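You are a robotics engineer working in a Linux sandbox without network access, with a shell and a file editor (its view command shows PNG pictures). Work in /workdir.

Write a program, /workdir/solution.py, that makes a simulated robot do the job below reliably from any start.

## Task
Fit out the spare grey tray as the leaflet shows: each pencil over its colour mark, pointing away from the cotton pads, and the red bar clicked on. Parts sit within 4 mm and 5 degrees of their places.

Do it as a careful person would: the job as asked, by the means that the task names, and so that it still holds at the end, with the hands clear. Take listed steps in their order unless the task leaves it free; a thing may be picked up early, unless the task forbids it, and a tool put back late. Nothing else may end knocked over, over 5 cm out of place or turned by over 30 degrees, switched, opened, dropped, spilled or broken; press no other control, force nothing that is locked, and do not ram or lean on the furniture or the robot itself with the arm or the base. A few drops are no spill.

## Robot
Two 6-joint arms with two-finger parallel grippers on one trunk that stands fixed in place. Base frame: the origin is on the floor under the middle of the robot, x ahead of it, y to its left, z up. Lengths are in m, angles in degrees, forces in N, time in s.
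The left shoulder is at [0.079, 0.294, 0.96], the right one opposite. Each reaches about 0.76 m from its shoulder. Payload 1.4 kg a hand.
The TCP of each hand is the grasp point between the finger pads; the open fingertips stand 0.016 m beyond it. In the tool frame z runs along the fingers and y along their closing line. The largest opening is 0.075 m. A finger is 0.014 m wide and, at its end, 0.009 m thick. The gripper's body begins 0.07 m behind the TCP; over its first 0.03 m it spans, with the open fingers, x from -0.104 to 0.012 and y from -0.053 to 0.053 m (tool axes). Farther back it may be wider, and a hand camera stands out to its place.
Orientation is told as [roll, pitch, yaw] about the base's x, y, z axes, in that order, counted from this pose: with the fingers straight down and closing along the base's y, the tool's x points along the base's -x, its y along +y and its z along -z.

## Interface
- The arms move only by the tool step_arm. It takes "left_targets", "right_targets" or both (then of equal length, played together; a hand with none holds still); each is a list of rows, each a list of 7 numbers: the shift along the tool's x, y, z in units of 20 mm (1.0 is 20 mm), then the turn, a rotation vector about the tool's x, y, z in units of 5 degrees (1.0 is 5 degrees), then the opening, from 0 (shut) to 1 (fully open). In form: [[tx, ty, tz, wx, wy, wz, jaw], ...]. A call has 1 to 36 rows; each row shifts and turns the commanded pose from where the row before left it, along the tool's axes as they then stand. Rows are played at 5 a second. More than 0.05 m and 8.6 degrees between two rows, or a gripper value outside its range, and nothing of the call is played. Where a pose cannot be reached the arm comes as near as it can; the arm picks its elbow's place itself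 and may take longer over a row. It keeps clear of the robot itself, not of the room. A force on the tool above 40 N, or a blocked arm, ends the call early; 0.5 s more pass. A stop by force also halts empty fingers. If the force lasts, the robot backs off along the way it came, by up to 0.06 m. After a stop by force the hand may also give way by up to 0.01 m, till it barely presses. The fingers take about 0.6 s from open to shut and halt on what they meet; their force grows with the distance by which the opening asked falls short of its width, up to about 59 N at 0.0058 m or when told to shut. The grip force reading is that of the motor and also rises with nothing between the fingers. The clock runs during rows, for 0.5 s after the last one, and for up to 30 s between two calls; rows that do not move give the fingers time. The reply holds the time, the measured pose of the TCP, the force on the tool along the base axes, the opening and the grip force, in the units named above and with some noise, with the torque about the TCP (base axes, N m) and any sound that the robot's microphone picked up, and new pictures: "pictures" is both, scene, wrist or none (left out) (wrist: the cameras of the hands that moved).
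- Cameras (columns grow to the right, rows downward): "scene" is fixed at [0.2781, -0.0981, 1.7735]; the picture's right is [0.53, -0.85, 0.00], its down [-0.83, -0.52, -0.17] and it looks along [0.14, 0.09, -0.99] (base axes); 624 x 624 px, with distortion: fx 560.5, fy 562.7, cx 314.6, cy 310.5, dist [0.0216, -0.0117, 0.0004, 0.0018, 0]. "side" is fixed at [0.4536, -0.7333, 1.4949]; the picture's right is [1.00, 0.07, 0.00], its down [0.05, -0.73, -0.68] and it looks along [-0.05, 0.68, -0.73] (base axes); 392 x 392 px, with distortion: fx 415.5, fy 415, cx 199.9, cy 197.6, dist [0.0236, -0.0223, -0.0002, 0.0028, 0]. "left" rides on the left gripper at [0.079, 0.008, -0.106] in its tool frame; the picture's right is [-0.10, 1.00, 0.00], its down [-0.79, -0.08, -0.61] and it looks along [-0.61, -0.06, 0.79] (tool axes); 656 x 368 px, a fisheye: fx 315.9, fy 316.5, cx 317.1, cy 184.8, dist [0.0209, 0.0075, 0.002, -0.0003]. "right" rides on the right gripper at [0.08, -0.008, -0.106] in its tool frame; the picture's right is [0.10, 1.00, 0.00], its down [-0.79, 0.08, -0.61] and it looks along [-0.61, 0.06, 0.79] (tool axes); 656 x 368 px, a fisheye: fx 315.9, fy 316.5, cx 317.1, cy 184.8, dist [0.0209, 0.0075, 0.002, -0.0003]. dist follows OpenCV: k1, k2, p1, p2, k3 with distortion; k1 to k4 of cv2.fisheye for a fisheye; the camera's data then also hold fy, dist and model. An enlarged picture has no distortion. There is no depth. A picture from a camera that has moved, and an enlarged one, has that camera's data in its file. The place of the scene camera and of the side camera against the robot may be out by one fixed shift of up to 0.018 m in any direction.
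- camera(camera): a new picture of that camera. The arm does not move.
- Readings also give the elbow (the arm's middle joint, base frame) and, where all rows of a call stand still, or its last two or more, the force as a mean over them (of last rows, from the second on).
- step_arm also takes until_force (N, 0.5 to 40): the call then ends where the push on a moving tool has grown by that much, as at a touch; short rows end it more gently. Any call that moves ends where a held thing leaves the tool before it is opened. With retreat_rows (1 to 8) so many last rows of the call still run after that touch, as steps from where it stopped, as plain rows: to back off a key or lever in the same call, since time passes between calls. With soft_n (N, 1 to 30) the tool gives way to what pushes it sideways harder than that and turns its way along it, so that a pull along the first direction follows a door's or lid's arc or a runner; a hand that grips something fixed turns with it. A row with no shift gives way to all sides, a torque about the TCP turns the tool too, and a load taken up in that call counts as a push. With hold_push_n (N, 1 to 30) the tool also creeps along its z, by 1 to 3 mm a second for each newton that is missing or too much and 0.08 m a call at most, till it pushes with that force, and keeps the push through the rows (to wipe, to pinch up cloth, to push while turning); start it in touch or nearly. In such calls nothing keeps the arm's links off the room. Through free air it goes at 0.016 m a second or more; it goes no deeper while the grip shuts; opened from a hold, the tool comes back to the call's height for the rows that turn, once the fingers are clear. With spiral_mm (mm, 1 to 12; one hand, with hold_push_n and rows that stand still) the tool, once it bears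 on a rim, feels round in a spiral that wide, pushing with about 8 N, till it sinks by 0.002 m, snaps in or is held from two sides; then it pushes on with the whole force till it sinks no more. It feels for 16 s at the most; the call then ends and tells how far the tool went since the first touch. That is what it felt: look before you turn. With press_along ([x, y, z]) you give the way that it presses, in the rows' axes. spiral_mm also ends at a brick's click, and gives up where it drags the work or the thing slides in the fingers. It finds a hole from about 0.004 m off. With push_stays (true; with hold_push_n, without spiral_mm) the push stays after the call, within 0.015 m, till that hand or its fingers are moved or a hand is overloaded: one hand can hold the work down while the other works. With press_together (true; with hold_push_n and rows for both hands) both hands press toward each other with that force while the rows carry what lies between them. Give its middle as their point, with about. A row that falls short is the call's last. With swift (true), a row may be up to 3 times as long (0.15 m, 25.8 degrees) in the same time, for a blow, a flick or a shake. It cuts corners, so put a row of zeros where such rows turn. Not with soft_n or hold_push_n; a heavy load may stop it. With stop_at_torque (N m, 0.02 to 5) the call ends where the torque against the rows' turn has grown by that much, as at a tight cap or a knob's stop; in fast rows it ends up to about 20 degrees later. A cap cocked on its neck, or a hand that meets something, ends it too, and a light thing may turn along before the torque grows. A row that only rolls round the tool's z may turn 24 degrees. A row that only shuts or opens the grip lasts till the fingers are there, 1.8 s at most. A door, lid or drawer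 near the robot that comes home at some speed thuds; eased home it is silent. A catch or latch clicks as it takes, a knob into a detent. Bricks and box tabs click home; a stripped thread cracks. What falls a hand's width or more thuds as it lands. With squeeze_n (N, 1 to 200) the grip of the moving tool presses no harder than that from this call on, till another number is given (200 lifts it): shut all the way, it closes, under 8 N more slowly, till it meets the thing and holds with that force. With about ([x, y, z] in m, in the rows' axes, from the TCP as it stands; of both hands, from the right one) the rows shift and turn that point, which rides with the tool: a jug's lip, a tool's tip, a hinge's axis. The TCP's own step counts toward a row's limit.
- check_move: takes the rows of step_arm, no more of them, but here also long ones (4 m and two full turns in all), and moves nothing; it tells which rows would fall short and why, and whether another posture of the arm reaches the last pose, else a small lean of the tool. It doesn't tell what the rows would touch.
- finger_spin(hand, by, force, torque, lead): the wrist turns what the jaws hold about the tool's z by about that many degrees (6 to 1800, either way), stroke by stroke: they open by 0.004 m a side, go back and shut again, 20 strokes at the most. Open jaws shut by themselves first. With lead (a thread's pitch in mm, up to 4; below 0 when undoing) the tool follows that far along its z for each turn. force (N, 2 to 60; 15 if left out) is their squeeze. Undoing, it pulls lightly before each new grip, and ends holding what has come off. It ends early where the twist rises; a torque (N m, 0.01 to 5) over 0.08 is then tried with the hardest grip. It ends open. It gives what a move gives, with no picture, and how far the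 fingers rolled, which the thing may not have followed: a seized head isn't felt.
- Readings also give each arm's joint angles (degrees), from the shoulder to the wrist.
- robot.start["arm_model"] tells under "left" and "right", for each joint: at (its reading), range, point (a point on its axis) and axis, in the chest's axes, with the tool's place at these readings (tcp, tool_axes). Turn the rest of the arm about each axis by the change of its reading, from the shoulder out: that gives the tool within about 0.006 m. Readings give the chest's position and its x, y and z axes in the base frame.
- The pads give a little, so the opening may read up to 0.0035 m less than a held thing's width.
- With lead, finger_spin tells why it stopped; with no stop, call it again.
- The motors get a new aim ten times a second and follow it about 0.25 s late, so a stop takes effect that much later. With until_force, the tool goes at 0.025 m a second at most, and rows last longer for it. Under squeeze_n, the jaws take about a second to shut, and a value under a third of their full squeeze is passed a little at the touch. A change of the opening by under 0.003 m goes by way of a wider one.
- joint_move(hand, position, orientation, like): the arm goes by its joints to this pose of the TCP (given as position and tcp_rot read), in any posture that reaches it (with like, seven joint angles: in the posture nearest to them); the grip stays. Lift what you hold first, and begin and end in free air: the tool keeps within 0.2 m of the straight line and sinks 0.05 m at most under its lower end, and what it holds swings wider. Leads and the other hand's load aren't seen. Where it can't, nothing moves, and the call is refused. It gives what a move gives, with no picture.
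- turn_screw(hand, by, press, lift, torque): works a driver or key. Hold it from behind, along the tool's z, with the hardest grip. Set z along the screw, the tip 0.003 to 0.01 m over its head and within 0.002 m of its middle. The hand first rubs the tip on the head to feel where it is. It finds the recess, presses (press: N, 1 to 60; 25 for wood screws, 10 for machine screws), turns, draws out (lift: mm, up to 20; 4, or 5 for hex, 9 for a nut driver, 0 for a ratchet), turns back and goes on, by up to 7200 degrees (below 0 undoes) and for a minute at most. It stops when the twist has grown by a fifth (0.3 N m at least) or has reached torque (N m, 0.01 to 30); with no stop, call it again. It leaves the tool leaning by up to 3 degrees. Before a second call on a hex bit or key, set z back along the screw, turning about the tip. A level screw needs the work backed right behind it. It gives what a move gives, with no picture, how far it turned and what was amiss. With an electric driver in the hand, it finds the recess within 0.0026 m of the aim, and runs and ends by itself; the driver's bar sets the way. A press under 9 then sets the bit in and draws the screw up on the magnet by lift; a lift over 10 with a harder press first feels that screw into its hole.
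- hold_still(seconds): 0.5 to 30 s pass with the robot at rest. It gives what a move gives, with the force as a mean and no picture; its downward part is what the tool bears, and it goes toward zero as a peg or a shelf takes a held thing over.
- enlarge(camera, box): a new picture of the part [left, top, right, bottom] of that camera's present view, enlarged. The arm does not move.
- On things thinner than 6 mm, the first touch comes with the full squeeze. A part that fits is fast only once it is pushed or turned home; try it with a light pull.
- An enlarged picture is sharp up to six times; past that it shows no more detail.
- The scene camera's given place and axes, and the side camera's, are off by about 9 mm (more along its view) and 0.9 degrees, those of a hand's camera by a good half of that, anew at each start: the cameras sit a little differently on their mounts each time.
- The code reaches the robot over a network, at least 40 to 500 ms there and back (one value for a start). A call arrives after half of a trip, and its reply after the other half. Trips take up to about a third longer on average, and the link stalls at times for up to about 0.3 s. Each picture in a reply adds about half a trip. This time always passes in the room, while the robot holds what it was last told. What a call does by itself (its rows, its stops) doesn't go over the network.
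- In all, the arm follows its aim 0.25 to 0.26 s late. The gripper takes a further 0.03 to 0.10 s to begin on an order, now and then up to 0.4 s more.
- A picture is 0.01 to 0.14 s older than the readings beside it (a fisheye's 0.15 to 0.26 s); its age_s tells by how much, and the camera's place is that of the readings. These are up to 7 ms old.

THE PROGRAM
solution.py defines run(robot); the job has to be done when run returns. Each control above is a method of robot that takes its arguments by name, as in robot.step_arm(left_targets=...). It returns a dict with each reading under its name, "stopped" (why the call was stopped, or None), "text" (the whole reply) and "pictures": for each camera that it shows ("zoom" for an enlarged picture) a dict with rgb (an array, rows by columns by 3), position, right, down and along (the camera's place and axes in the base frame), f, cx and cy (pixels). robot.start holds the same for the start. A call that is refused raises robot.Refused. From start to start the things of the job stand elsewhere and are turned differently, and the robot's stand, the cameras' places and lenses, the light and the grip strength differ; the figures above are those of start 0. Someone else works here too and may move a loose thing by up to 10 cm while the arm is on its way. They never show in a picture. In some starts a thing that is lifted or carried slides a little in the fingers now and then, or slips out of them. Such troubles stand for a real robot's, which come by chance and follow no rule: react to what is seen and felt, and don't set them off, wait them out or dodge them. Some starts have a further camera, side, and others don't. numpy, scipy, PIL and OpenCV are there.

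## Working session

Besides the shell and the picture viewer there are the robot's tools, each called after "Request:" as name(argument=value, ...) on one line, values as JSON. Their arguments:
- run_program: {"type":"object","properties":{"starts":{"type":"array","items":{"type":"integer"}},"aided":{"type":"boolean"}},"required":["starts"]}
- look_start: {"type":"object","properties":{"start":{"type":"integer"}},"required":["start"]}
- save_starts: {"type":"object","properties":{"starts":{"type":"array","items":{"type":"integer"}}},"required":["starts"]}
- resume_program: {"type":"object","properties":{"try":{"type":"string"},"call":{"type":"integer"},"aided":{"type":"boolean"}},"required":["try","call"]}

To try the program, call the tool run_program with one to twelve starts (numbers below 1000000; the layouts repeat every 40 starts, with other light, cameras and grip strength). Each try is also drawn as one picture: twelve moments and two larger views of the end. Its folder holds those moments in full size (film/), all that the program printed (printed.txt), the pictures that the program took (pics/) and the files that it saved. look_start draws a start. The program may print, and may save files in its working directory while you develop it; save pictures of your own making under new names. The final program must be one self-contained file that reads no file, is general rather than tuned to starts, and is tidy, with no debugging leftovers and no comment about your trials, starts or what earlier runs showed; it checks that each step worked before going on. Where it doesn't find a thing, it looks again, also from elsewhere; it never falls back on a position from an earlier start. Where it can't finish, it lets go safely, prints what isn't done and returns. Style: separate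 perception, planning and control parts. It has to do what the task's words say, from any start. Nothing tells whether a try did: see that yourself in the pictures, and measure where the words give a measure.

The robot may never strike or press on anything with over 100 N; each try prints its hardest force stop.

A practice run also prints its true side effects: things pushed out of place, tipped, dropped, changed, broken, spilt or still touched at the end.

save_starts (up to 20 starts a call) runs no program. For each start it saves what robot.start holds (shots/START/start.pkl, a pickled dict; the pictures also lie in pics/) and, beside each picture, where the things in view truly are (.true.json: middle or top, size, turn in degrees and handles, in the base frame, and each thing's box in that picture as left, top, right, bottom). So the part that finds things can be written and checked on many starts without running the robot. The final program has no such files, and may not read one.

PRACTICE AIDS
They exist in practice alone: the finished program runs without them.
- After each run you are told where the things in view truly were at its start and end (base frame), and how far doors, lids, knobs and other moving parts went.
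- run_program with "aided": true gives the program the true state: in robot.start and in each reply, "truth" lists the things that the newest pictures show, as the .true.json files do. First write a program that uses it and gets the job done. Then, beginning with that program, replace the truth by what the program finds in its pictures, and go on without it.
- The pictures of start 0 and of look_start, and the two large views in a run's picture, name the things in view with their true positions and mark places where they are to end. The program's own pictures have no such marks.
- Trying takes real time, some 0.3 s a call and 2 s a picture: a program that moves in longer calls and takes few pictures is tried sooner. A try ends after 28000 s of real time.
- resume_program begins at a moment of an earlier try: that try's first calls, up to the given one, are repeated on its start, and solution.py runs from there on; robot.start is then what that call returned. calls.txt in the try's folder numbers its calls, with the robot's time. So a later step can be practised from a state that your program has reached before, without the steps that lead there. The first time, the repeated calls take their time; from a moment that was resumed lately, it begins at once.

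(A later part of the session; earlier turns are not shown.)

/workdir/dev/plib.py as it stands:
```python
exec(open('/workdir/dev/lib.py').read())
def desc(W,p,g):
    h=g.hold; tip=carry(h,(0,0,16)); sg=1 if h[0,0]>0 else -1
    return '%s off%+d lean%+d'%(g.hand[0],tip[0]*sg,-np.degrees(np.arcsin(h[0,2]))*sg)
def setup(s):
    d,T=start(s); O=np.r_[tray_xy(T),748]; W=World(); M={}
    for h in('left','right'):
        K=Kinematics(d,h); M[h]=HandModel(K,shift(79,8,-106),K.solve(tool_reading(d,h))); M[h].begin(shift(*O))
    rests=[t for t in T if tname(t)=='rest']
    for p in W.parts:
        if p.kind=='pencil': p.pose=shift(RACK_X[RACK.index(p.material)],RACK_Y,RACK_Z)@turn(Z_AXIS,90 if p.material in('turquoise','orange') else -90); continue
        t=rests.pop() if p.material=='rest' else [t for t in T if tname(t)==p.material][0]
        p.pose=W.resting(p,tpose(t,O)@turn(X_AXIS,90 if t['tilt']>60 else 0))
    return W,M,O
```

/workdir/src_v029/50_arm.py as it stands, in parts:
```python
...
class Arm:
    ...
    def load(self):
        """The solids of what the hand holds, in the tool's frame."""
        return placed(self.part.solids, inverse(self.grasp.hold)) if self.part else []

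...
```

```bash
cd /workdir; sed -n 112,130p src/21_parts.py; sed -n 1,118p src/45_plan.py
```

```text
        return guess, covariance


def lying_spread(t, level, height, tilt, yaw):
    """The covariance, in its own frame, of a part that lies at pose `t`."""
    axes = np.kron(np.eye(2), t[:3, :3].T)
    return axes @ np.diag(np.array([level, level, height, tilt, tilt, yaw]) ** 2) @ axes.T


def height_at(solids, points):
    """The height of the topmost solid over each point; minus infinity where there is none."""
    eye = np.r_[points[:, :2].mean(0), 1e6]
    rays = unit(points * [1, 1, 0] - eye)
    return eye[2] + cast(solids, eye, rays)[1] * rays[:, 2]
# ======================================================================
# Planning: grasps, ways to let go, and routes
#
# Each choice has a cost: nothing for an upright hand with room to spare, infinity if it cannot be.
# ======================================================================

Grasp = namedtuple("Grasp", "hand hold width cost face")
Pick = namedtuple("Pick", "cost grasp tool opening")
Put = namedtuple("Put", "cost place opening final")
Handover = namedtuple("Handover", "cost place grasp")
CHEST = chest_solids()
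HOVER, DIP = 38.0, 7.0
LAST_RESORT = 25.0


def cheapest(options, refine, tries=14):
    """The best refined option, where `refine` can only add to an option's cost; None if none holds."""
    best = None
    for option in sorted(options, key=lambda o: o[0]):
        if option[0] >= (best.cost if best else np.inf) or tries == 0:
            break
        refined = refine(*option)
        if refined and refined.cost < np.inf:
            tries -= 1
            best = refined if best is None or refined.cost < best.cost else best
    return best


def margins(model, tool):
    """How far an arm stays from its joints' limits, its hand from the chest, and its elbow from straight."""
    based = model.in_base(tool)
    joints = model.kinematics.solve(based) - model.state[2]
    slack = model.kinematics.slack(joints)
    near_chest = slack >= 0 and based[0, 3] < 380
    return slack, clearance(CHEST, carry(based, np.vstack(hand_points(30)))).min() if near_chest else np.inf, joints[2]


def effort(model, tool, rise=HOVER):
    """The cost for an arm to hold its tool at a pose and straight above it."""
    worst = np.full(3, np.inf)
    for height in {rise, 0.0}:
        worst = np.minimum(worst, margins(model, shift(z=height) @ tool))
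        if worst[0] < 0.8 or worst[1] < 10:
            return np.inf
    marginal = worst[0] < 2.5 or worst[1] < 16
    return ((np.maximum([10, 38, 58] - worst, 0) / [5, 11, 16]) ** 2).sum() + LAST_RESORT * marginal


def crowding(obstacles, tool, opening):
    """The cost of a hand's nearness to things."""
    fingers, body = hand_points(math.ceil(opening))
    room = np.r_[clearance(obstacles, carry(tool, fingers)), (clearance(obstacles, carry(tool, body)) - 5) / 3]
    if room.min() < 0.3:
        return np.inf
    return 3 * (np.maximum(1 - np.sort(room)[:12] / 3, 0) ** 2).mean() + max(1 - room.min() / 6, 0) ** 2


def pointing(spot, yaw, lean, distance):
    """The pose of a tool that points at a spot from a distance, leaning away from its camera's side."""
    return shift(*spot) @ turn(Z_AXIS, yaw) @ turn(Y_AXIS, -lean) @ DOWN @ shift(z=-distance)


def vantage(model, spot, yaws, distance, slant):
    """A pose from which a hand's camera sees a spot, leaning by `slant` along one of `yaws` if it can."""
    options = [((swing / 30) ** 2 + ((lean - slant) / 20) ** 2 + (more / 40) ** 2,
                pointing(spot, yaw + swing, lean, distance + more))
               for yaw in yaws for swing in (0, -25, 25, -55, 55, -90, 90)
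               for lean in (-15, 0, 10, 25, 40) for more in (0, 50, 110)]
    best = cheapest(options, lambda cost, tool: Put(cost + effort(model, tool, 0.0), tool, None, False))
    return best and best.place


def backed_off(tool, distance):
    """A tool's pose, drawn back upward in the plane between its fingers."""
    return shift(*distance * unit(Z_AXIS - tool[2, 1] * tool[:3, 1])) @ tool


def outlook(model, tool):
    """The pose from which a hand has its last look at what it is to grip at a pose."""
    drawn_back = backed_off(tool, 22) @ shift(z=-24)
    return drawn_back if effort(model, drawn_back, 0.0) < LAST_RESORT else backed_off(tool, HOVER)


def dipped(part, place, hold, inset, height, tilt):
    """The tool's pose that tilts a wall over its place, with the nearer end's corner lowest.

    That corner is `inset` from where it is to end, and at `height`.
    """
    end = 1.0 if carry(hold, (0, 0, FINGERTIP))[0] > 0 else -1.0
    corner = (end * part.half[0], 0, -part.half[2])
    return place @ shift(-end * inset, 0, height - FLOOR_Z) @ pivot(corner, Y_AXIS, end * tilt) @ hold


def route(model, target, points, obstacles):
    """True poses that take a hand, whose shape with its load is `points`, clear of things to a pose."""
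    def raised(t, height):
        t = shift(z=max(0.0, height - carry(t, points)[:, 2].min())) @ t
        return shift(*max(0.0, min(height, 30) - margins(model, t)[1]) * model.base[:3, 0]) @ t

    start, ways = model.tool(), []
    for height in (-100, 45, 80, 120, 170, 230):
        top, end = raised(start, height), raised(target, height)
        first, last = model.joints_for(top), model.joints_for(end)
        count = int(max(np.abs(last - first).max() / 6.5, gap(top, end)[0] / 32, gap(top, end)[1] / 7)) + 1
        crossing = [raised(model.tool_at(q), height) for q in np.linspace(first, last, count + 1)[1:]]
        rising, sinking = between(start, top, 25, 7), between(end, target, 25, 7)
        room = min(clearance(obstacles, carry(t, points)).min() for t in [top] + crossing)
        slack, chest, _ = np.min([margins(model, t) for t in rising + crossing + sinking], 0)
        ways.append((min(room - 9 - min(count, 6), chest - 24, slack * 5), rising + crossing + sinking))
        if ways[-1][0] > 0:
            break
    return max(ways, key=lambda way: way[0])[1]


class Planner:
    """Ways to bring one part to its place: straight, by way of a free spot, or from hand to hand."""

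    LEANS = (-30, -20, -10, 0, 10, 20, 28, 36, 46)
```

```bash
cd /workdir; cat dev/t25.py; cat dev/dbg.py | head -120; ls runs/029_start20 runs/029_start20/pics | head -30
```

```text
exec(open('/workdir/dev/plib.py').read())
for s in map(int,sys.argv[1:]):
    W,M,O=setup(s); out=[]; T0=time.time()
    for p in W.parts:
        txt=''
        for leg in range(3):
            P=Planner(W,M,p); k=P.plan()
            if k is None: txt+='NOPLAN'; break
            o=P.onward(k.grasp); roll=step_of(inverse(p.pose)@k.tool@inverse(k.grasp.hold))[3]
            txt+='%.0f'%k.cost
            if isinstance(o,Handover): txt+='H'; o=P.onward(o.grasp)
            if o.final:
                d=step_of(inverse(p.goal)@o.place); lift=(o.place-p.goal)[2,3]
                lift=carry(o.place,p.points)[:,2].min()-carry(p.goal,p.points)[:,2].min(); pit=np.degrees(np.arcsin(o.place[2,0])); txt+='^%.0f'%lift*bool(lift>.3 and p.kind!='pencil')+'p%.0f'%pit*bool(abs(pit)>1)
                break
            txt+='S'; p.pose=o.place
        p.pose=p.goal; out.append(p.name[:2]+txt)
    print(s,O[:2].round(),' '.join(out),'%.0fs'%(time.time()-T0),flush=True)
import pickle,time,traceback
np.set_printoptions(precision=1,suppress=True,linewidth=170)
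T0=time.time(); REC=[]; SIGHTS=[]; STATE={'n':0,'t':0,'truth':None,'origin':None,'sight':None,'tag':''}
def pr(*a): print('[%d %.0f]'%(STATE['n'],STATE['t']),*a,file=open('out.txt','a'))
def f1(v): return '('+' '.join('%.1f'%x for x in v)+')'
class Spy:
    def __init__(s,r):
        s.r=r; s.start=r.start; s.Refused=r.Refused; REC.append(('start',{},s.strip(r.start)))
        for t in s.things(r.start):
            if t['name']=='tray divider': STATE['origin']=np.array(t['centre'])*1000-[175,120,13]
    @staticmethod
    def things(x):
        t=x.get('truth') or []
        return t.get('things',[]) if isinstance(t,dict) else t
    @staticmethod
    def strip(x):
        x=dict(x); x['pictures']={k:{a:b for a,b in v.items() if a!='rgb'} for k,v in x.get('pictures',{}).items()}; return x
    def __getattr__(s,n):
        def f(**k):
            x=getattr(s.r,n)(**k); STATE['n']+=1; STATE['t']=x.get('time_s',STATE['t']); REC.append((n,k,s.strip(x)))
            if x.get('pictures'):
                STATE['truth']=s.things(x)
                for t in STATE['truth']:
                    if t['name']=='spare grey tray': STATE['origin']=np.r_[np.array(t['centre'][:2])*1000,748]
            if x.get('stopped'): pr('STOPPED',x['stopped'])
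            extra=[q for q in x if not q.startswith(('left_','right_','chest')) and q not in('stopped','text','time_s','pictures','truth','taken') and 'times;' not in q and 'joints allow' not in q]
            if extra: pr('EXTRA',[(q,x[q]) for q in extra])
            if 'hold_push_n' in k: pr('TEXT',x['text'].replace('\n',' | ')[:900])
            return x
        return f
NAMES={'red':'carmine','orange':'tangerine','yellow':'lemon','green':'leaf','turquoise':'turquoise','blue':'cobalt','purple':'plum','pink':'blush','divider':'divider','rest':'rest','pads':'cotton','green eraser':'green block','pink eraser':'pink block','bar':'clip bar'}
def true_off(part,P):
    if STATE['origin'] is None: return ''
    c=[(np.array(t['centre'])*1000-STATE['origin']-P[:3,3],t) for t in STATE['truth'] or [] if NAMES[part.material] in t['name'] and 'centre' in t]
    if not c: return ''
    e,t=min(c,key=lambda q:np.linalg.norm(q[0]))
    return 'TRUE-est '+f1(e)+' tilt %d h%d'%(t['tilt'],round(1000*(t['foot_top_z'][1]-t['foot_top_z'][0])))
def overlay(view,fits,name):
    im=np.clip((view.rgb/255.)**.75*255,0,255).astype(np.uint8); im=cv2.resize(im,None,fx=1.5,fy=1.5,interpolation=cv2.INTER_CUBIC)
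    for f,P,c in fits:
        k=0
        for o in getattr(f,'outlines',[]):
            m=f.matched[k:k+len(o.points)];k+=len(o.points)
            for p,ok in zip(view.project(carry(P,o.points)),m):
                q=((p+.5)*1.5-.5)*16; cv2.circle(im,(int(q[0]),int(q[1])),16,c if ok else (255,0,255),-1,cv2.LINE_AA,4)
    cv2.putText(im,name,(5,18),0,.6,(255,255,255),1); cv2.imwrite('o%03d.jpg'%STATE['n'],im[...,::-1],[1,85])
def wrapm(cls,name,after=None,before=None):
    f=getattr(cls,name); static=isinstance(cls.__dict__[name],staticmethod)
    def g(*a,**k):
        b=before(*a,**k) if before else None
        r=f(*a,**k)
        if after: after(r,b,*a,**k)
        return r
    setattr(cls,name,staticmethod(g) if static else g)
def err(a,b): return np.r_[(a-b)[:3,3],np.degrees(vector_of(a@inverse(b)))]
def gdesc(g):
    h=g.hold; tip=carry(h,(0,0,16)); return '%s tip%s z%s w%.1f'%(g.hand[0],f1(tip),f1(h[:3,2]*10),g.width)
_sight=sight
def sight(view,part,guesses,*a,**k):
    s=_sight(view,part,guesses,*a,**k); STATE.setdefault('sights',[]).append((s,guesses[0][0])); return s
_Fit=Fit
class Fit(_Fit):
    def __init__(s,*a,**k): _Fit.__init__(s,*a,**k); STATE['fit']=s
_Sighting=Sighting
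class Sighting(_Sighting):
    def __init__(s,*a,**k): _Sighting.__init__(s,*a,**k); s.fit=STATE['fit']; s.count=s.fit.count
_Fix=CameraFix
class CameraFix(_Fix):
    def __init__(s,*a,**k): _Fix.__init__(s,*a,**k); s.fit=STATE['fit']; STATE.setdefault('fixes',[]).append(s)
def snap(L,v,tag,part,**more):
    w=L.world
    SIGHTS.append(dict(tag=tag,n=v.n,pose=v.pose,tool=v.tool,opening=v.opening,hand=v.side,part=w.parts.index(part),parts=[(p.pose,p.seated,p.fitted) for p in w.parts],**more)); STATE['sights']=[]
def b_look(L,arm,*a): STATE['fixes']=[]; return arm.pose
def a_look(v,b,L,arm,*a,**k):
    fix=v.fix=max(STATE['fixes'],key=lambda f:f.share); v.n=STATE['n']; v.tool=arm.pose; v.opening=arm.opening; v.side=arm.hand
    pr(' look',arm.hand[0],'%.2f'%fix.share,fix.count,('' if v.fixed else 'UNFIXED')+(' MULTI' if len(STATE['fixes'])>1 else ''),f1((arm.pose-b)[:3,3]),'open %.1f'%arm.opening)
    overlay(v,[(fix.fit,np.eye(4),(0,255,255))],'look')
def a_sight(tag,getpart):
    def f(r,b,L,v,*a,**k):
        part=getpart(*a); ok=r is not None and r is not False and getattr(r,'likely',True)
        if not STATE['sights']: return pr(' ',tag,part.name,'nothing FAILED')
        s,g=STATE['sights'][-1] if ok else STATE['sights'][0]
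        pr(' ',tag,part.name,'sh %.2f n %d g %.2f'%(s.share,s.count,s.mean_gain),'d',f1(step_of(inverse(g)@s.pose)),('' if s.likely else 'UNSURE') if ok else 'FAILED','WIDE' if len(STATE['sights'])>1 else '',true_off(part,s.pose))
        overlay(v,[(v.fix.fit,np.eye(4),(0,255,255)),(s.fit,s.fit.pose,(0,255,0))],tag+' '+part.name)
    return f
wrapm(Lookout,'look',a_look,b_look)
wrapm(Lookout,'track',a_sight('track',lambda p:p),lambda L,v,p:snap(L,v,'track',p))
wrapm(Lookout,'in_hand',a_sight('in_hand',lambda A:A.part),lambda L,v,A:snap(L,v,'in_hand',A.part,hold=A.grasp.hold))
wrapm(Lookout,'offered',a_sight('offered',lambda A,w:A.part),lambda L,v,A,w:snap(L,v,'offered',A.part,hold=A.grasp.hold,where=w,gopen=A.opening))
wrapm(Lookout,'in_place',a_sight('in_place',lambda p,*a:p),lambda L,v,p,*a:snap(L,v,'in_place',p))
wrapm(Lookout,'locate',lambda r,b,L,s,parts:[pr('  located',p.name,None if p.pose is None else f1(step_of(p.pose)),p.seated) for p in parts if not p.seated or len(parts)<5])
wrapm(Lookout,'survey',lambda r,b,L,c:pr('survey',c,r is not None and f1(step_of(L.board))))
wrapm(Planner,'plan',lambda r,b,*a:pr('  plan',*(('%.1f'%r.cost,gdesc(r.grasp),'open %.0f'%r.opening,'roll %.0f'%step_of(inverse(a[0].part.pose)@r.tool@inverse(r.grasp.hold))[3]) if r else [None])))
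wrapm(Arm,'creep',lambda r,b,A,*t:pr('   creep',f1(err(A.pose,t[-1])),'F',f1(A.reply[A.hand+'_wrist_force'])))
wrapm(Arm,'press',lambda r,b,A,f:pr('   press',f,f1(err(A.pose,b)),f1(step_of(A.part_pose)),repr(A.heard)),lambda A,f:A.pose)
wrapm(Arm,'set_jaw',lambda r,b,A,o,**k:o<75 and pr('   jaw %.1f -> %.1f'%(o,A.opening),A.reply[A.hand+'_grip_force'],f1((A.pose-b)[:3,3])),lambda A,o,**k:A.pose)
wrapm(Fitter,'fit',None,lambda J,p:pr('=====',p.name,'r%.0f'%(time.time()-T0)))
wrapm(Fitter,'lower',None,lambda A,t:pr('  lower',f1(step_of(inverse(A.part.goal)@t))))
wrapm(Fitter,'hand_over',None,lambda J,A,m:pr('  HANDOVER',f1(step_of(m.place)),gdesc(m.grasp)))
wrapm(Fitter,'nest',None,lambda J,A,t:pr('  nest',f1(step_of(inverse(A.part.goal)@t))))
wrapm(Part,'seen_at',lambda r,b,p,t:pr('  SEEN',p.name,p.fitted,t is not None and f1(step_of(inverse(p.goal)@p.upright(t))),t is not None and true_off(p,p.goal).replace('-est','')))
wrapm(Fitter,'free_hands',None,lambda J:pr('  free_hands'))
wrapm(Scout,'review',None,lambda J:pr('===== review'))
wrapm(Scout,'calibrate',lambda r,b,J,h:pr('mount',f1(step_of(inverse(J.crew.models[h].lens)@J.crew.models[h].mount)),'off',f1(J.crew.models[h].state[2])))
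_print=print
_run=run
def run(robot):
    globals()['print']=lambda *a,**k:_print(*a,**k) if k else pr('PRINT',*a)
    try: _run(Spy(robot))
    except Exception: pr('CRASH',traceback.format_exc())
    pr('END r%.0f'%(time.time()-T0)); pickle.dump(REC,open('rec.pkl','wb')); pickle.dump(SIGHTS,open('sights.pkl','wb'))
runs/029_start20:
calls.txt
film
film.png
o013.jpg
o015.jpg
o017.jpg
o019.jpg
o021.jpg
o026.jpg
o028.jpg
o030.jpg
o032.jpg
o034.jpg
o039.jpg
o048.jpg
o050.jpg
o059.jpg
out.txt
pics
printed.txt
rec.pkl
sights.pkl
solution.py

runs/029_start20/pics:
000_left.json
000_left.png
000_right.json
000_right.png
```

```bash
cd /workdir; for s in 20 21 23; do echo "== $s"; grep -E "located|=====|PRINT|plan|survey" runs/029_start$s/out.txt | cut -c1-150 | head -14; done; cat dev/plib.py; (python dev/t25.py 20 21 22 23 24 > /tmp/a.txt 2>&1 &  python dev/t25.py 25 26 27 28 29 > /tmp/b.txt 2>&1; wait; cat /tmp/a.txt /tmp/b.txt)
```

```text
== 20
[10 9] survey scene (360.5 -113.9 739.1 -0.7 -0.1 -0.1)
[10 9]   located first pencil rest (233.5 32.9 20.2 177.8 27.8 0.3) False
[10 9]   located second pencil rest (240.6 33.1 8.7 0.2 -0.0 17.9) False
[10 9]   located cotton pads (115.2 -322.5 9.7 5.7 -5.6 85.1) False
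[10 9]   located green eraser (231.8 -166.9 7.3 -0.6 -0.3 124.2) False
[10 9]   located pink eraser (5.0 -234.6 7.4 -0.5 -0.3 54.7) False
[10 9]   located red bar (172.9 -89.8 11.4 -0.2 0.1 -0.1) False
[34 103] ===== divider r202
[34 103]   plan 1.5 l tip(-15.5 0.0 1.7) z(1.7 0.0 -9.8) w3.0 open 21 roll -12
[39 122]   plan 1.5 l tip(-15.5 0.0 1.7) z(1.7 0.0 -9.8) w3.0 open 21 roll -12
[59 163] ===== first pencil rest r289
[59 163]   plan None
[59 163] PRINT first pencil rest: no hand can take it where it lies
[59 163] ===== first pencil rest r685
== 21
[10 13] survey scene (313.1 -42.2 753.4 0.3 -0.7 0.3)
[10 13]   located first pencil rest (278.9 48.2 6.3 -19.8 -174.2 -0.9) False
[10 13]   located second pencil rest (281.9 230.0 -5.0 75.0 59.6 59.2) False
[10 13]   located cotton pads (-25.3 -240.0 12.4 -0.3 -0.5 94.0) False
[10 13]   located green eraser (-29.3 -354.7 -0.7 -0.8 -0.1 16.5) False
[10 13]   located pink eraser (141.3 -350.8 -0.7 -0.1 0.5 171.1) False
[10 13]   located red bar (269.4 -44.9 7.7 -2.1 2.9 50.2) False
[34 100] ===== divider r201
[34 100]   plan 2.7 l tip(-15.5 0.0 1.7) z(-1.7 0.0 -9.8) w3.0 open 21 roll -12
[39 118]   plan 2.8 l tip(-15.5 0.0 1.7) z(-1.7 0.0 -9.8) w3.0 open 21 roll -12
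[64 163] ===== first pencil rest r284
[64 163]   plan None
[64 163] PRINT first pencil rest: no hand can take it where it lies
[64 163] ===== first pencil rest r590
== 23
[10 10] survey scene (408.2 -53.5 734.8 -1.0 0.4 0.4)
[10 10]   located first pencil rest (278.6 66.0 6.2 -178.8 -14.7 7.5) False
[10 10]   located second pencil rest (-103.8 65.3 0.8 -0.0 -0.0 85.0) False
[10 10]   located cotton pads (2.3 -324.9 18.4 -64.5 -14.7 22.0) False
[10 10]   located green eraser (170.7 -216.8 7.3 -0.7 -0.7 85.7) False
[10 10]   located pink eraser (219.4 -71.9 7.3 -0.4 -0.3 104.1) False
[10 10]   located red bar (219.6 -163.7 10.0 -0.3 1.5 3.5) False
[34 101] ===== divider r198
[34 101]   plan 1.6 l tip(-31.0 0.0 2.4) z(3.4 0.0 -9.4) w3.0 open 19 roll -0
[39 119]   plan 1.5 l tip(-31.0 0.0 2.4) z(3.4 0.0 -9.4) w3.0 open 19 roll -0
[63 161] ===== first pencil rest r276
[63 161]   plan None
[63 161] PRINT first pencil rest: no hand can take it where it lies
[63 161] ===== first pencil rest r415
exec(open('/workdir/dev/lib.py').read())
def desc(W,p,g):
    h=g.hold; tip=carry(h,(0,0,16)); sg=1 if h[0,0]>0 else -1
    return '%s off%+d lean%+d'%(g.hand[0],tip[0]*sg,-np.degrees(np.arcsin(h[0,2]))*sg)
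def setup(s):
    d,T=start(s); O=np.r_[tray_xy(T),748]; W=World(); M={}
    for h in('left','right'):
        K=Kinematics(d,h); M[h]=HandModel(K,shift(79,8,-106),K.solve(tool_reading(d,h))); M[h].begin(shift(*O))
    rests=[t for t in T if tname(t)=='rest']
    for p in W.parts:
        if p.kind=='pencil': p.pose=shift(RACK_X[RACK.index(p.material)],RACK_Y,RACK_Z)@turn(Z_AXIS,90 if p.material in('turquoise','orange') else -90); continue
        t=rests.pop() if p.material=='rest' else [t for t in T if tname(t)==p.material][0]
        p.pose=W.resting(p,tpose(t,O)@turn(X_AXIS,90 if t['tilt']>60 else 0))
    return W,M,O
20 [356. -95.] di2 fi3 se2 pi4 pu2 bl2 tu3 gr2 ye2 or2 re4 co0 gr2 pi1 re0 48s
21 [306. -45.] di2 fiNOPLAN se9S0 pi3 pu2 bl2 tu2 gr2 ye2 or2 re3 co0 gr1 pi1 re7 60s
22 [306.  55.] di1 fi6 se5 pi3 pu2 bl2 tu2 gr2 ye2 or2 re3 co3 gr4 pi4 re0 42s
23 [406. -45.] di2 fi1 se11 pi4 pu2 bl3 tu2 gr2 ye2 or2 re4 co1 gr1 pi5 re2 49s
24 [406. -45.] di2 fi1 se5 pi4 pu2 bl3 tu2 gr2 ye2 or2 re4 co1 gr2 pi4 re0 45s
25 [406. -95.] di2 fi12 seNOPLAN pi4 pu3 bl3 tu3 gr3 ye2 or2 re5 co0 gr2 pi1 re2 59s
26 [406. -95.] di2 fiNOPLAN se11 pi4 pu3 bl3 tu3 gr3 ye2 or2 re5 co0 gr2 pi1 re1 58s
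27 [406.  55.] di1 fi6 se2 pi3 pu2 bl3 tu2 gr2 ye2 or2 re3 co3p-15 gr2 pi5 re2 43s
28 [406.  55.] di1 fi0 se4 pi3 pu2 bl3 tu2 gr2 ye2 or2 re3 co3p-15 gr2 pi5 re2 42s
29 [406. -45.] di2 fi4 se11 pi4 pu2 bl3 tu2 gr2 ye2 or2 re4 co1 gr7p-15 pi1 re0 47s
```

View /workdir/shots/20/pics/000_scene.png

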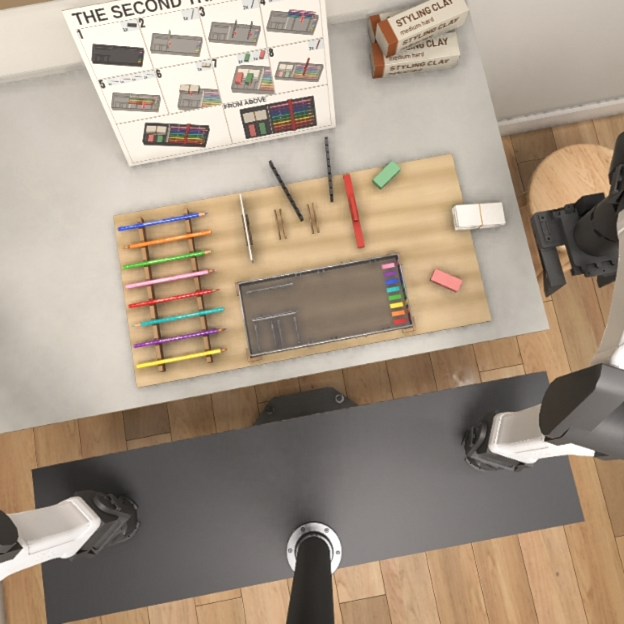

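```bash
cd /workdir; cat src/33_find.py src/34_lookout.py
```

```text
def chroma(tones):
    """The hue and saturation of log colours as a point in a plane; grey lies at its origin."""
    r, g, b = np.moveaxis(np.exp(tones - TONES["table"]), -1, 0)
    return np.stack([(r - g) * 2.1, (r + g - 2 * b) * 1.2], -1) / (r + g + b)[..., None]


def likeness(tones, expected, shading=0.0):
    """How well log colours match (0 to 1) a colour that may be up to `shading` darker."""
    wanted = chroma(expected)
    error, vivid = chroma(tones) - wanted, np.linalg.norm(wanted, axis=-1)
    radial = (error * unit(wanted)).sum(-1)
    aside = (error ** 2).sum(-1) - radial ** 2
    light = np.log(np.exp(tones).sum(-1) / np.exp(expected).sum(-1))
    light = light - np.clip(light, -shading, 0)
    return np.exp(-0.5 * (aside / (0.05 + 0.08 * vivid) ** 2 + (radial / (0.06 + 0.25 * vivid)) ** 2
                          + (light / (0.14 + 0.3 * vivid)) ** 2))


def render(solids, eye, rays):
    """What rays meet: its expected log colour, its range, and whether its colour is known."""
    index, ranges, normals = cast(solids, eye, rays)
    names = np.array([s.material for s in solids] + [UNKNOWN])[index]
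    known = names != UNKNOWN
    expected = np.zeros((len(names), 3))
    if known.any():
        expected[known] = tone_of(names[known], normals[known])
    return expected, ranges, known


def first_edge(colours):
    """The place, as a fractional index, of the first marked change in a row of colours."""
    change = np.linalg.norm(np.gradient(colours, axis=0), axis=1)
    peak = np.flatnonzero((change >= ndimage.maximum_filter1d(change, 5)) & (change > 0.5 * change.max()))[0]
    near = np.arange(max(peak - 3, 0), min(peak + 4, len(change)))
    return np.average(near, weights=np.maximum(change[near] - 0.6 * change[peak], 1e-9))


def paint_end(view, part, t, scenery, tint, side):
    """Where a pencil's paint ends, near the blunt end (`side` -1) or the point (1) of a pose.

    Gives how far along the pencil that is from where it is expected, the variance of this, and
    how much more what follows looks like bare wood than like the scenery; None if it does not show.
    """
    step, eye = 0.25, view.pose[:3, 3]
    outward = np.arange(-30, 32, step)
    local_eye = carry(inverse(t), eye)
    facing = unit(local_eye * [0, 1, 1])
    line = (PAINT[side > 0] + side * outward)[:, None] * X_AXIS + PENCIL_RADIUS * facing
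    points = carry(t, line + np.array([0, -1.0, 1.0])[:, None, None] * np.cross(X_AXIS, facing))
    pixels = view.project(points)
    tones = view.sample(pixels).mean(0) - tint
    behind, ranges, known = render(scenery, eye, unit(points[0] - eye))
    shown = view.shows(pixels[0]) & (ranges > np.linalg.norm(points[0] - eye, axis=1) - 1)
    hues, nominal = chroma(tones), chroma(TONES[part.material])
    painted = shown & (outward < 0) & (np.linalg.norm(hues - nominal, axis=1) < 0.5 * np.linalg.norm(nominal))
    if painted.sum() < 16:
        return None
    foreign = np.linalg.norm(hues - np.median(hues[painted], 0), axis=1) / np.linalg.norm(nominal)
    foreign = ndimage.uniform_filter1d(np.minimum(foreign, 0.7) * shown, 13)
    rise = np.roll(foreign, -8) - np.roll(ndimage.maximum_filter1d(foreign, 101, origin=50), 8)
    rise[~ndimage.binary_erosion(shown, iterations=14)] = 0
    k = rise.argmax()
    if rise[k] < 0.2:
        return None
    edge = outward[k - 14] + step * first_edge(ndimage.gaussian_filter1d(np.exp(tones), 1.0, axis=0)[k - 14:k + 14])
    bare = np.flatnonzero(shown & (np.abs(outward - outward[k] - 4.5) < 3))
    wood = likeness(tones[bare], TONES["cedar"], 0.4) - np.where(known, likeness(tones, behind, 0.25), 0.4)[bare]
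    slant = (local_eye - line[k]) @ X_AXIS / ((local_eye - line[k]) @ facing)
    pixel = step / np.linalg.norm(pixels[0, k + 1] - pixels[0, k])
    return side * edge, 0.1 + pixel ** 2 / 2 + slant ** 2, wood.mean()


def along_paint(view, part, t, scenery, tint):
    """The motion along a pencil, and end for end, that brings a pose to where its paint shows; None if unseen."""
    ends = {side: paint_end(view, part, t, scenery, tint, side) for side in (-1, 1)}
    rows = [(side, *end) for side, end in ends.items() if end]
    if not rows:
        return None
    sides, slides, variances, wood = np.transpose(rows)
    slide = np.average(slides, weights=1 / variances) if np.ptp(slides) < 8 else slides[variances.argmin()]
    return shift(slide + sum(PAINT)) @ turn(Z_AXIS, 180) if sides @ wood < -0.45 else shift(slide)


class Evidence:
    """Weighs the colours that a view shows around a spot for and against a body lying there."""

    def __init__(self, view, scenery, solids, body_pose):
        self.eye = view.pose[:3, 3]
        corners = np.vstack([s.corners for s in solids])
        half = np.abs(corners).max(0)
        half[1:] = half[1:].max()
        grid = np.array(list(itertools.product(np.linspace(-1, 1, 9), (-1, 1), (-1, 1))))
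        outline = view.project(carry(body_pose, grid * (half + [25, 12, 12])))
        region = np.zeros(view.size[::-1], np.uint8)
        cv2.fillConvexPoly(region, cv2.convexHull(np.int32(outline.clip(-3000, 3000))), 1)
        stride = int(math.sqrt(region.sum() / 5000)) + 1
        pixels = np.argwhere(region[::stride, ::stride])[:, ::-1] * float(stride)
        pixels = pixels[view.shows(pixels)]
        self.rays = view.rays(pixels)
        self.tones = view.tone[np.int32(pixels[:, 1]), np.int32(pixels[:, 0])]
        expected, self.ranges, known = render(scenery, self.eye, self.rays)
        ground = known & ~np.isfinite(cast(placed(solids, body_pose), self.eye, self.rays)[1])
        self.tint = np.median((self.tones - expected)[ground], 0) if ground.sum() > 20 else np.zeros(3)
        self.tones = self.tones - self.tint
        self.without = np.where(known, likeness(self.tones, expected, 0.25), 0.4)

    def gain(self, solids, body_pose):
        """How much better the colours are explained with the body: in all, and per pixel of it."""
        expected, ranges, known = render(placed(solids, body_pose), self.eye, self.rays)
        shown = known & (ranges < self.ranges + 1)
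        gains = (likeness(self.tones, expected + 0.1, 0.3) - self.without)[shown]
        return gains.sum(), gains.sum() / (len(gains) + 5)


class Sighting:
    """A part's pose fitted in a view, with how well the picture bears it out.

    With `ranging` off, the picture is not trusted for the part's distance from the camera.
    A sighting is `clear`, `likely`, `ruled_out`, or none of these where the picture shows too little.
    """

    def __init__(self, view, part, guess, covariance, scenery, evidence, ranging):
        values, vectors = np.linalg.eigh(covariance)
        spread = vectors * np.sqrt(values.clip(1e-6))
        eye = carry(inverse(guess), view.pose[:3, 3])
        away = np.zeros(6)
        if not ranging:
            seen = Outline(view, part.solids, guess, scenery).points
            away[:3] = 4 * unit(unit(seen - eye).sum(0))
        reach = min(22.0, 3 + 6 * view.focal[0] / np.linalg.norm(eye))
        fit = Fit([view], part.solids, guess, np.column_stack([spread, away]), scenery, reach)
        self.pose, self.share, self.covariance = guess @ nudge(spread @ fit.state[:6]), fit.share, covariance
        self.doubt = spread @ np.linalg.inv(fit.information)[:6, :6] @ spread.T
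        self.gain, self.mean_gain = evidence.gain(part.solids, fit.pose)
        self.merit = max(self.gain, 0.1) * self.share ** 2 * (1 + 0.15 * guess[2, 2])
        self.clear = fit.count > 25 and self.share > 0.75
        self.likely = fit.count > (2 if self.mean_gain > 0.4 else 12) and self.share > (0.45 if self.mean_gain > 0.12 else 0.62)
        self.ruled_out = not self.likely and (self.mean_gain < -0.15 or fit.missed > 6 and self.share < 0.4)


def sight(view, part, guesses, scenery, loyal=True, ranging=True):
    """The best sighting of a part out of some guesses, each a pose and its covariance.

    When `loyal`, a likely sighting from the first guess gives way only to a clearly better one.
    """
    evidence = Evidence(view, scenery, part.solids, guesses[0][0])
    first, *others = (Sighting(view, part, *guess, scenery, evidence, ranging) for guess in guesses)
    if loyal and first.likely:
        others = [s for s in others if s.gain > 1.1 * max(first.gain, 10) and s.merit > 1.15 * first.merit]
    best = max([first] + others, key=lambda s: s.merit)
    if part.kind == "pencil":
        motion = along_paint(view, part, best.pose, scenery, evidence.tint)
        best.clear = False
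        if motion is not None:
            pinned = np.diag([0.05, 1, 1, 1, 1, 1]) @ adjoint(pose(motion[:3, :3]))
            best = Sighting(view, part, best.pose @ motion, pinned @ best.covariance @ pinned.T, scenery, evidence, ranging)
    return best


class Survey:
    """The work area as some views from one place show it, searched for parts by their colours."""

    CELL, HEIGHT = 1.5, 6.0

    def __init__(self, views, world, blinds=()):
        self.views, self.world, self.blinds = views, world, list(blinds)
        self.xs, self.ys = np.arange(*WORK_X, self.CELL), np.arange(*WORK_Y, self.CELL)
        self.tones = np.zeros((len(self.ys), len(self.xs), 3), np.float32)
        self.shown = np.zeros(self.tones.shape[:2], bool)
        for view in sorted(views, key=lambda v: v.focal[0]):
            tones, shown = overhead(view, np.eye(4), self.xs, self.ys, self.HEIGHT, silhouette(view, self.blinds))
            self.tones[shown] = tones[shown]
            self.shown |= shown
        solids = world.solids()
        index = self._paint(solids)
        names = np.array([s.material for s in solids] + [UNKNOWN])[index]
        error = self.tones - np.array([TONES.get(s.material, TONES["wall"]) for s in solids])[index]
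        ground = self.shown & np.isin(names, GROUNDS)
        if ground.any():
            cast_off = np.median(error[ground], 0)
            light = (error - cast_off).mean(2)
            ground &= np.abs(error - cast_off - light[..., None]).max(2) < 0.08
            field = np.zeros_like(light)
            for limit in (0.5, 0.2):
                weight = np.float32(ground & (np.abs(light - field) < limit))
                field = cv2.blur(weight * light, (75, 75)) / (cv2.blur(weight, (75, 75)) + 0.02)
            self.tones -= np.float32(cast_off + field[..., None])

    def _paint(self, solids):
        """Which solid covers each cell, as seen from the camera (-1: none)."""
        eye = self.views[0].pose[:3, 3]
        index = np.full(self.shown.shape, -1, np.int32)
        for i in np.argsort([s.corners[:, 2].max() for s in solids]):
            offsets = solids[i].corners - eye
            flat = eye[:2] + offsets[:, :2] * (self.HEIGHT - eye[2]) / np.minimum(offsets[:, 2:], -5)
            cells = np.int32((flat - [self.xs[0], self.ys[0]]) / self.CELL * 4).clip(-30000, 30000)
            cv2.fillConvexPoly(index, cv2.convexHull(cells), int(i), shift=2)
        return index

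    def lines(self, part, count):
        """Level poses along which the part's colour shows, likeliest first."""
        solids = self.world.solids(part)
        index = self._paint(solids)
        expected = np.array([TONES.get(s.material, TONES["wall"]) for s in solids] + [np.zeros(3)])[index]
        plain = np.array([s.material in GROUNDS for s in solids] + [False])[index]
        behind = np.where(plain, likeness(self.tones, expected, 0.1), likeness(self.tones, expected, 0.6))
        pale = part.material in ("pads", "divider")
        own = likeness(self.tones, TONES[part.material] + 0.05, 0.1 if pale else 0.55)
        colour = np.float32(self.shown * own ** 2 / (own + behind + 0.02))
        length, narrow, wide = 2 * part.half[0], 2 * part.half[1:].min(), 2 * part.half[1:].max()
        inner = (length * 0.95, wide * 0.9 if pale or part.kind == "block" else narrow)
        sizes = [tuple(int(v / self.CELL / 2) * 2 + 1 for v in size)
                 for size in (inner, (length + 12, wide + 14), (length + 24, wide + 26))]
        hollow = np.prod(sizes[1]) / np.prod(sizes[2])
        side = int(np.hypot(*colour.shape))
        peaks = []
        for yaw in np.arange(0, 180, 2.0 if length > 100 else 5.0):
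            warp = cv2.getRotationMatrix2D((colour.shape[1] / 2, colour.shape[0] / 2), yaw, 1)
            warp[:, 2] += (side - np.array(colour.shape[::-1])) / 2
            turned = cv2.warpAffine(colour, warp, (side, side))
            body, near, far = (cv2.blur(turned, size) for size in sizes)
            score = body - (far - hollow * near) / (1 - hollow)
            for _ in range(2):
                _, best, _, spot = cv2.minMaxLoc(score)
                cv2.circle(score, spot, int(20 / self.CELL), -1, -1)
                cell = cv2.invertAffineTransform(warp) @ [*spot, 1]
                peaks.append((best, cell * self.CELL + [self.xs[0], self.ys[0]], yaw))
        chosen = []
        for score, spot, yaw in sorted(peaks, key=lambda p: -p[0]):
            offsets = [np.abs((spot - c[:2, 3]) @ c[:2, :2]) for c in chosen]
            if score > 0.15 and all(x > length / 2 or y > wide / 2 + 8 for x, y in offsets):
                chosen.append(shift(*spot, self.HEIGHT) @ turn(Z_AXIS, yaw))
        return chosen[:count]

    def best_view(self, t):
        def merit(view):
            pixel = view.project(t[:3, 3])
            return min(np.r_[pixel, view.size - pixel].min(), 110) * math.sqrt(view.focal[0])
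        return max(self.views, key=merit)

    def examine(self, part, guesses):
        """The best fit of a part out of some level poses that it may lie in."""
        return sight(self.best_view(guesses[0]), part, [self.world.lying(part, level) for level in guesses],
                     self.world.solids(part) + self.blinds, loyal=False)

    def along(self, part, line):
        """Level poses in which a part would show its colour along a line."""
        eye = self.views[0].pose[:3, 3]
        guesses = []
        for lie in part.lies():
            level = line @ lie
            height = self.world.resting(part, level)[2, 3]
            level[:3, 3] = eye + (line[:3, 3] - eye) * (height - eye[2]) / (self.HEIGHT - eye[2])
            guesses.append(level @ shift(9.0 if part.kind == "pencil" else 0.0))
        return guesses

    def in_store(self, part):
        """The part's pose if it lies in the rack or stands in its holder."""
        if part.kind == "pencil":
            rows = np.abs(self.ys - RACK_Y) < 70
            own = likeness(self.tones[rows], TONES[part.material] + 0.05, 0.55) * self.shown[rows]
            eye = self.views[0].pose[:3, 3]
            seen_at = eye[0] + (RACK_X - eye[0]) * (self.HEIGHT - eye[2]) / (RACK_Z - eye[2])
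            x = RACK_X[np.interp(seen_at, self.xs, ndimage.uniform_filter1d(own.mean(0), 3)).argmax()]
            sighting = self.examine(part, [shift(x, RACK_Y) @ turn(Z_AXIS, a) for a in (-90, 90)])
            return sighting if sighting.share > 0.7 and sighting.mean_gain > 0.25 else None
        if part.material == "divider":
            sighting = self.examine(part, [shift(*DIVIDER_STAND)])
            return sighting if sighting.likely else None
        return None

    def find(self, part):
        """The part's likeliest pose; None if nothing looks enough like it."""
        sightings = []
        for line in self.lines(part, 3):
            sighting = self.examine(part, self.along(part, line))
            if sighting.share > 0.45 and sighting.mean_gain > 0.17:
                sightings.append(sighting)
                if sighting.share > 0.75 and sighting.mean_gain > 0.25:
                    break
        return max(sightings, key=lambda s: s.share * s.mean_gain, default=None)
class Lookout:
    """Takes pictures, and keeps the world and the hands' models true to what they show."""

    TILES = ((80, -270), (80, 0), (80, 270), (260, -200), (260, 200))
    USUAL_BOARD = shift(330, 0, BOARD_HEIGHT)

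    def __init__(self, robot, world):
        self.robot, self.world = robot, world
        self.cameras = [name for name in ("scene", "side") if name in robot.start["pictures"]]
        self.board = None

    def survey(self, camera):
        """The work area as a fixed camera shows it; None if the board cannot be made out."""
        whole = View(self.robot.camera(camera=camera)["pictures"][camera])
        known = self.board is not None
        whole.pose = inverse(self.board if known else self.USUAL_BOARD) @ whole.given
        solids, spread = self.world.board + self.world.tray, np.diag([20, 20, 20, 1.2, 1.2, 1.2]) ** 2
        blinds = placed(chest_solids(), whole.pose @ inverse(whole.given))
        guesses = match_board(whole, solids, range(-6, 7, 3) if known else range(-30, 31, 3), 100 if known else 400, blinds)
        fix = max((CameraFix([whole], solids, guess, spread, reach=10) for guess in guesses), key=lambda f: f.count)
        if fix.share < 0.35:
            return None
        whole.pose = fix.pose
        tiles = [self._zoom(camera, whole, spot) for spot in self.TILES]
        whole.pose = CameraFix(tiles, solids, fix.pose, spread / 9, reach=8).pose
        board = whole.given @ inverse(whole.pose)
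        self.board = self.board if known else board
        return Survey(tiles + [whole], self.world, placed(chest_solids(), inverse(board)))

    def _zoom(self, camera, whole, spot):
        half = whole.size[0] * 0.185
        middle = np.clip(whole.project(np.array([*spot, 0.0])), half, whole.size - half)
        corners = [int(v) for v in np.r_[middle - half, middle + half]]
        return View(self.robot.enlarge(camera=camera, box=corners)["pictures"]["zoom"])

    def locate(self, survey, parts):
        """Looks for parts in a survey. Each takes the pose found; those not found lose theirs."""
        for part in parts:
            part.pose = None
        for part in reversed(parts):
            sighting = survey.in_store(part)
            part.seated = sighting is not None
            sighting = sighting or survey.find(part)
            part.pose = sighting and part.upright(sighting.pose)

    def look(self, arm, others, without):
        """A picture from a hand's camera, which also corrects that hand's model.

        `others` are further solids that may hide things; `without` is a part not to rely on.
        """
        view, model, world = arm.picture(), arm.model, self.world
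        marks = world.board + world.tray + world.shapes(lambda part: part.seated and part is not without)
        loose = world.shapes(lambda part: not part.seated or part is without)
        guess, doubt = view.pose, model.doubt()
        riders = placed(hand_mask(arm.opening) + arm.load, inverse(model.mount)) + placed(loose + others, inverse(guess))
        reach = 5 + 3 * math.sqrt(4 * np.trace(doubt[:3, :3]) + 30 * np.trace(doubt[3:, 3:]))
        fix = CameraFix([view], marks, guess, doubt, riders, min(reach, 30))
        if fix.share < 0.72 and (reach > 30 or fix.missed > 60):
            view.pose = guess
            guesses = match_board(view, marks, range(-12, 13, 3), 110, placed(riders, guess))[:2]
            guesses += [shift(x, y) @ guess for x, y in ((0, 30), (0, -30), (20, 0), (-20, 0))]
            fixes = [CameraFix([view], marks, other, model.doubt(loose=True), riders, 25) for other in guesses]
            better = [f for f in fixes if f.share > max(fix.share + 0.12, 0.68) and f.count > 120]
            if better:
                fix = max(better, key=lambda f: f.share)
                model.loosen()
        view.fixed = fix.share > (0.68 if reach > 30 else 0.56) and fix.count > 25
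        view.at_odds = not view.fixed and fix.missed > 100
        if view.fixed:
            model.correct(fix.pose, fix.information)
        view.pose, view.hand = model.camera(), placed(hand_mask(arm.opening), model.tool())
        return view

    def track(self, view, part):
        """Finds a part anew in a hand's view, near where it was or else anywhere. Tells whether it is found."""
        world, sighting = self.world, None
        if part.pose is not None:
            guesses = [(part.pose, lying_spread(part.pose, 3, *((0.4, 0.4) if part.seated else (0.9, 1.3)), 2))]
            if not part.seated:
                guesses += [world.lying(part, levelled(part.pose) @ shift(slide)) for slide in (0, -7, 7)]
            sighting = sight(view, part, guesses, world.solids(part) + view.hand)
        if sighting is None or not sighting.likely:
            sighting = Survey([view], world, view.hand).find(part)
            part.seated = part.seated and sighting is None
        if sighting is not None:
            part.pose = part.upright(sighting.pose)
        return sighting is not None

    def in_hand(self, view, arm):
        """The tool's pose on the part that a hand holds, as its view shows it; None if the part is not there."""
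        pads = shift(z=FINGERTIP - 4)
        spread = np.diag([1.5, 0.4, 1.2, 1.0, 1.2, 0.8]) ** 2
        holds = [shift(slide) @ arm.grasp.hold @ pads for slide in (0, -5, 5)]
        guesses = [(arm.pose @ pads @ inverse(hold), adjoint(hold) @ spread @ adjoint(hold).T) for hold in holds]
        sighting = sight(view, arm.part, guesses, self.world.solids() + view.hand, ranging=False)
        if sighting.likely:
            return inverse(sighting.pose) @ arm.pose
        return None if sighting.ruled_out else arm.grasp.hold

    def offered(self, view, giver, where):
        """The pose of a part that the other hand holds near `where`; None if it is not there."""
        fingers = placed(hand_mask(giver.opening), where @ giver.grasp.hold)
        spread = np.diag([3.0, 3.0, 3.0, 1.5, 1.5, 1.5]) ** 2
        guesses = [(where @ shift(0, y), spread) for y in (0, 6, -6)]
        sighting = sight(view, giver.part, guesses, self.world.solids() + view.hand + fingers, ranging=False)
        if sighting.likely:
            return sighting.pose
        return None if sighting.ruled_out else where

    def in_place(self, view, part, earlier=None):
        """The sighting of a part that should sit in its place, but may have caught on something.

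        How a block is tilted shows only with an `earlier` sighting from another side.
        """
        spread = (2.0, 6.0) if part.kind == "block" else (0.6, 1.0)
        guesses = [(part.goal, lying_spread(part.goal, 2, *spread, 2))]
        if part.kind == "block" and earlier and earlier.likely:
            guesses = [(earlier.pose, earlier.doubt + lying_spread(earlier.pose, 0.5, 0.5, 1.0, 0.5))]
        if part.kind in ("wall", "block"):
            guesses += [self.world.lying(part, part.goal @ shift(x, y)) for x, y in ((-6, 0), (6, 0), (0, -4), (0, 4))]
        return sight(view, part, guesses, self.world.solids(part) + view.hand)
```

```bash
cd /workdir; cat dev/lib.py; python - <<'E'
import json
for s in range(20,30):
    T=json.load(open(f'/workdir/shots/{s}/pics/000_scene.true.json'))
    T=T['things'] if isinstance(T,dict) else T
    tr=[t for t in T if t['name']=='spare grey tray'][0]['centre']
    print(s,[round(1000*x) for x in tr[:2]],[(t['name'][:9],[round(1000*(a-b)) for a,b in zip(t['centre'],[tr[0],tr[1],.748])],round(t.get('turn',0)),round(t['tilt'])) for t in T if any(k in t['name'] for k in('rest','cotton','clip','block'))])
E
```

```text
import glob,pickle,json,os,sys
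from PIL import Image
_src=''.join(open(f).read()+'\n\n' for f in sorted(glob.glob('/workdir/src/*.py')))
open('/tmp/_all.py','w').write(_src)
exec(compile(_src,'/tmp/_all.py','exec'))
np.set_printoptions(precision=2,suppress=True,linewidth=170)
def save(name,im): Image.fromarray(np.ascontiguousarray(im)).save('/workdir/v/'+name+'.png')
def start(s):
    d=pickle.load(open(f'/workdir/shots/{s}/start.pkl','rb'))
    t={}
    for f in glob.glob(f'/workdir/shots/{s}/pics/*.true.json'):
        for x in json.load(open(f))['things']: t[(x['name'],tuple(x['centre']))]=x
    return d,list(t.values())
def tray_xy(things):
    for x in things:
        if x['name']=='tray divider': return np.array(x['centre'][:2])*1000-[175,120]
def tile(ims,n):
    h=max(i.shape[0] for i in ims);w=max(i.shape[1] for i in ims)
    ims=[np.pad(i,((0,h-i.shape[0]),(0,w-i.shape[1]),(0,0))) for i in ims]
    while len(ims)%n: ims.append(np.zeros_like(ims[0]))
    return np.vstack([np.hstack(ims[i:i+n]) for i in range(0,len(ims),n)])
def planeview(v,o,eu,ev,ur,vr,s,grid=10,gain=1.0):
    """rectify on plane o+u*eu+v*ev; u to the right, v upward"""
    us=np.arange(ur[0],ur[1],1/s); vs=np.arange(vr[1],vr[0],-1/s)
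    P=np.array(o,float)+us[None,:,None]*np.array(eu)+vs[:,None,None]*np.array(ev)
    px=v.project(P).astype(np.float32)
    im=cv2.remap(v.rgb,px[...,0],px[...,1],cv2.INTER_CUBIC)
    im=np.clip(im*gain,0,255).astype(np.uint8)
    if grid:
        for u in np.arange(np.ceil(ur[0]/grid)*grid,ur[1],grid):
            c=int(round((u-ur[0])*s)); im[::6,min(c,im.shape[1]-1)]=(0,255,255); cv2.putText(im,'%g'%u,(c+1,10),0,.35,(255,255,255),1)
        for w in np.arange(np.ceil(vr[0]/grid)*grid,vr[1],grid):
            r=int(round((vr[1]-w)*s)); im[min(r,im.shape[0]-1),::6]=(0,255,255); cv2.putText(im,'%g'%w,(0,r-1),0,.35,(255,255,255),1)
    return im
import time
def show(view,fits,scale=1,gamma=.8,cam=False):
    im=np.clip((view.rgb/255.)**gamma*255,0,255).astype(np.uint8)
    im=cv2.resize(im,None,fx=scale,fy=scale,interpolation=cv2.INTER_CUBIC)
    for f in fits:
        P=np.eye(4) if hasattr(f,'fit') else f.pose
        f=getattr(f,'fit',f); k=0
        for o in getattr(f,'outlines',[]):
            m=f.matched[k:k+len(o.points)];k+=len(o.points)
            if o.view is view:
                for p,ok in zip(view.project(carry(P,o.points)),m):
                    q=((p+.5)*scale-.5)*16
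                    cv2.circle(im,(int(q[0]),int(q[1])),16,(0,255,0) if ok else (255,0,255),-1,cv2.LINE_AA,4)
    return im
RACK=['yellow','purple','turquoise','red','pink','green','orange','blue']
def rack_solids():
    return sum([placed(pencil_solids(c),shift(x,RACK_Y,RACK_Z)@turn(Z_AXIS,90 if c in('turquoise','orange') else -90)) for c,x in zip(RACK,RACK_X)],[])
NAMES={'carmine':'red','tangerine':'orange','lemon':'yellow','leaf':'green','turquoise':'turquoise','cobalt':'blue','plum':'purple','blush':'pink'}
def tname(t):
    n=t['name']
    if 'studio' in n: return NAMES[n.split()[0]]
    return {'tray divider':'divider','pencil rest':'rest','banded cotton pad bundle':'pads','pink block eraser':'pink eraser','green block eraser':'green eraser','clip bar':'bar'}.get(n)
def tpose(t,O):
    n=tname(t)
    return shift(*(np.array(t['centre'])*1000-O))@turn(Z_AXIS,t['yaw']+(0 if n=='pads' or n in COLOURS else 90))
def tsolids(n):
    if n in COLOURS: return pencil_solids(n)
    return {'divider':lambda:block((132.6,3,26),n),'rest':rest_solids,'bar':bar_solids,'pads':pads_solids}.get(n,lambda:block((56,24,15),n))()
def scene_set(run):
    st,log=pickle.load(open(f'/workdir/runs/{run}/log.pkl','rb'))
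    r=[x[-1] for x in log if x[0] in('scene','full')][0]
    Z=[x[-1]['pictures']['zoom'] for x in log if x[0]=='sz' or x[1]=='scene' and x[0]!='full']
    return r['pictures']['scene'],Z,r['truth']
RUNS=['009_start7','009_start2','009_start10','009_start17','008_start3','008_start8','005_start5','005_start14']
20 [356, -95] [('pencil re', [237, 32, 9], 0, 0), ('pencil re', [265, -59, 8], 0, 6), ('banded co', [116, -323, 10], 0, 7), ('pink bloc', [5, -235, 7], 0, 0), ('green blo', [232, -167, 7], 0, 0), ('clip bar', [173, -90, 11], 0, 0)]
21 [306, -45] [('pencil re', [274, 50, 7], 0, 5), ('pencil re', [282, 230, -5], 0, 90), ('banded co', [-25, -240, 12], 0, 0), ('pink bloc', [141, -351, -1], 0, 0), ('green blo', [-29, -355, -1], 0, 0), ('clip bar', [270, -45, 8], 0, 3)]Traceback (most recent call last):
  File "<stdin>", line 5, in <module>
IndexError: list index out of range
```

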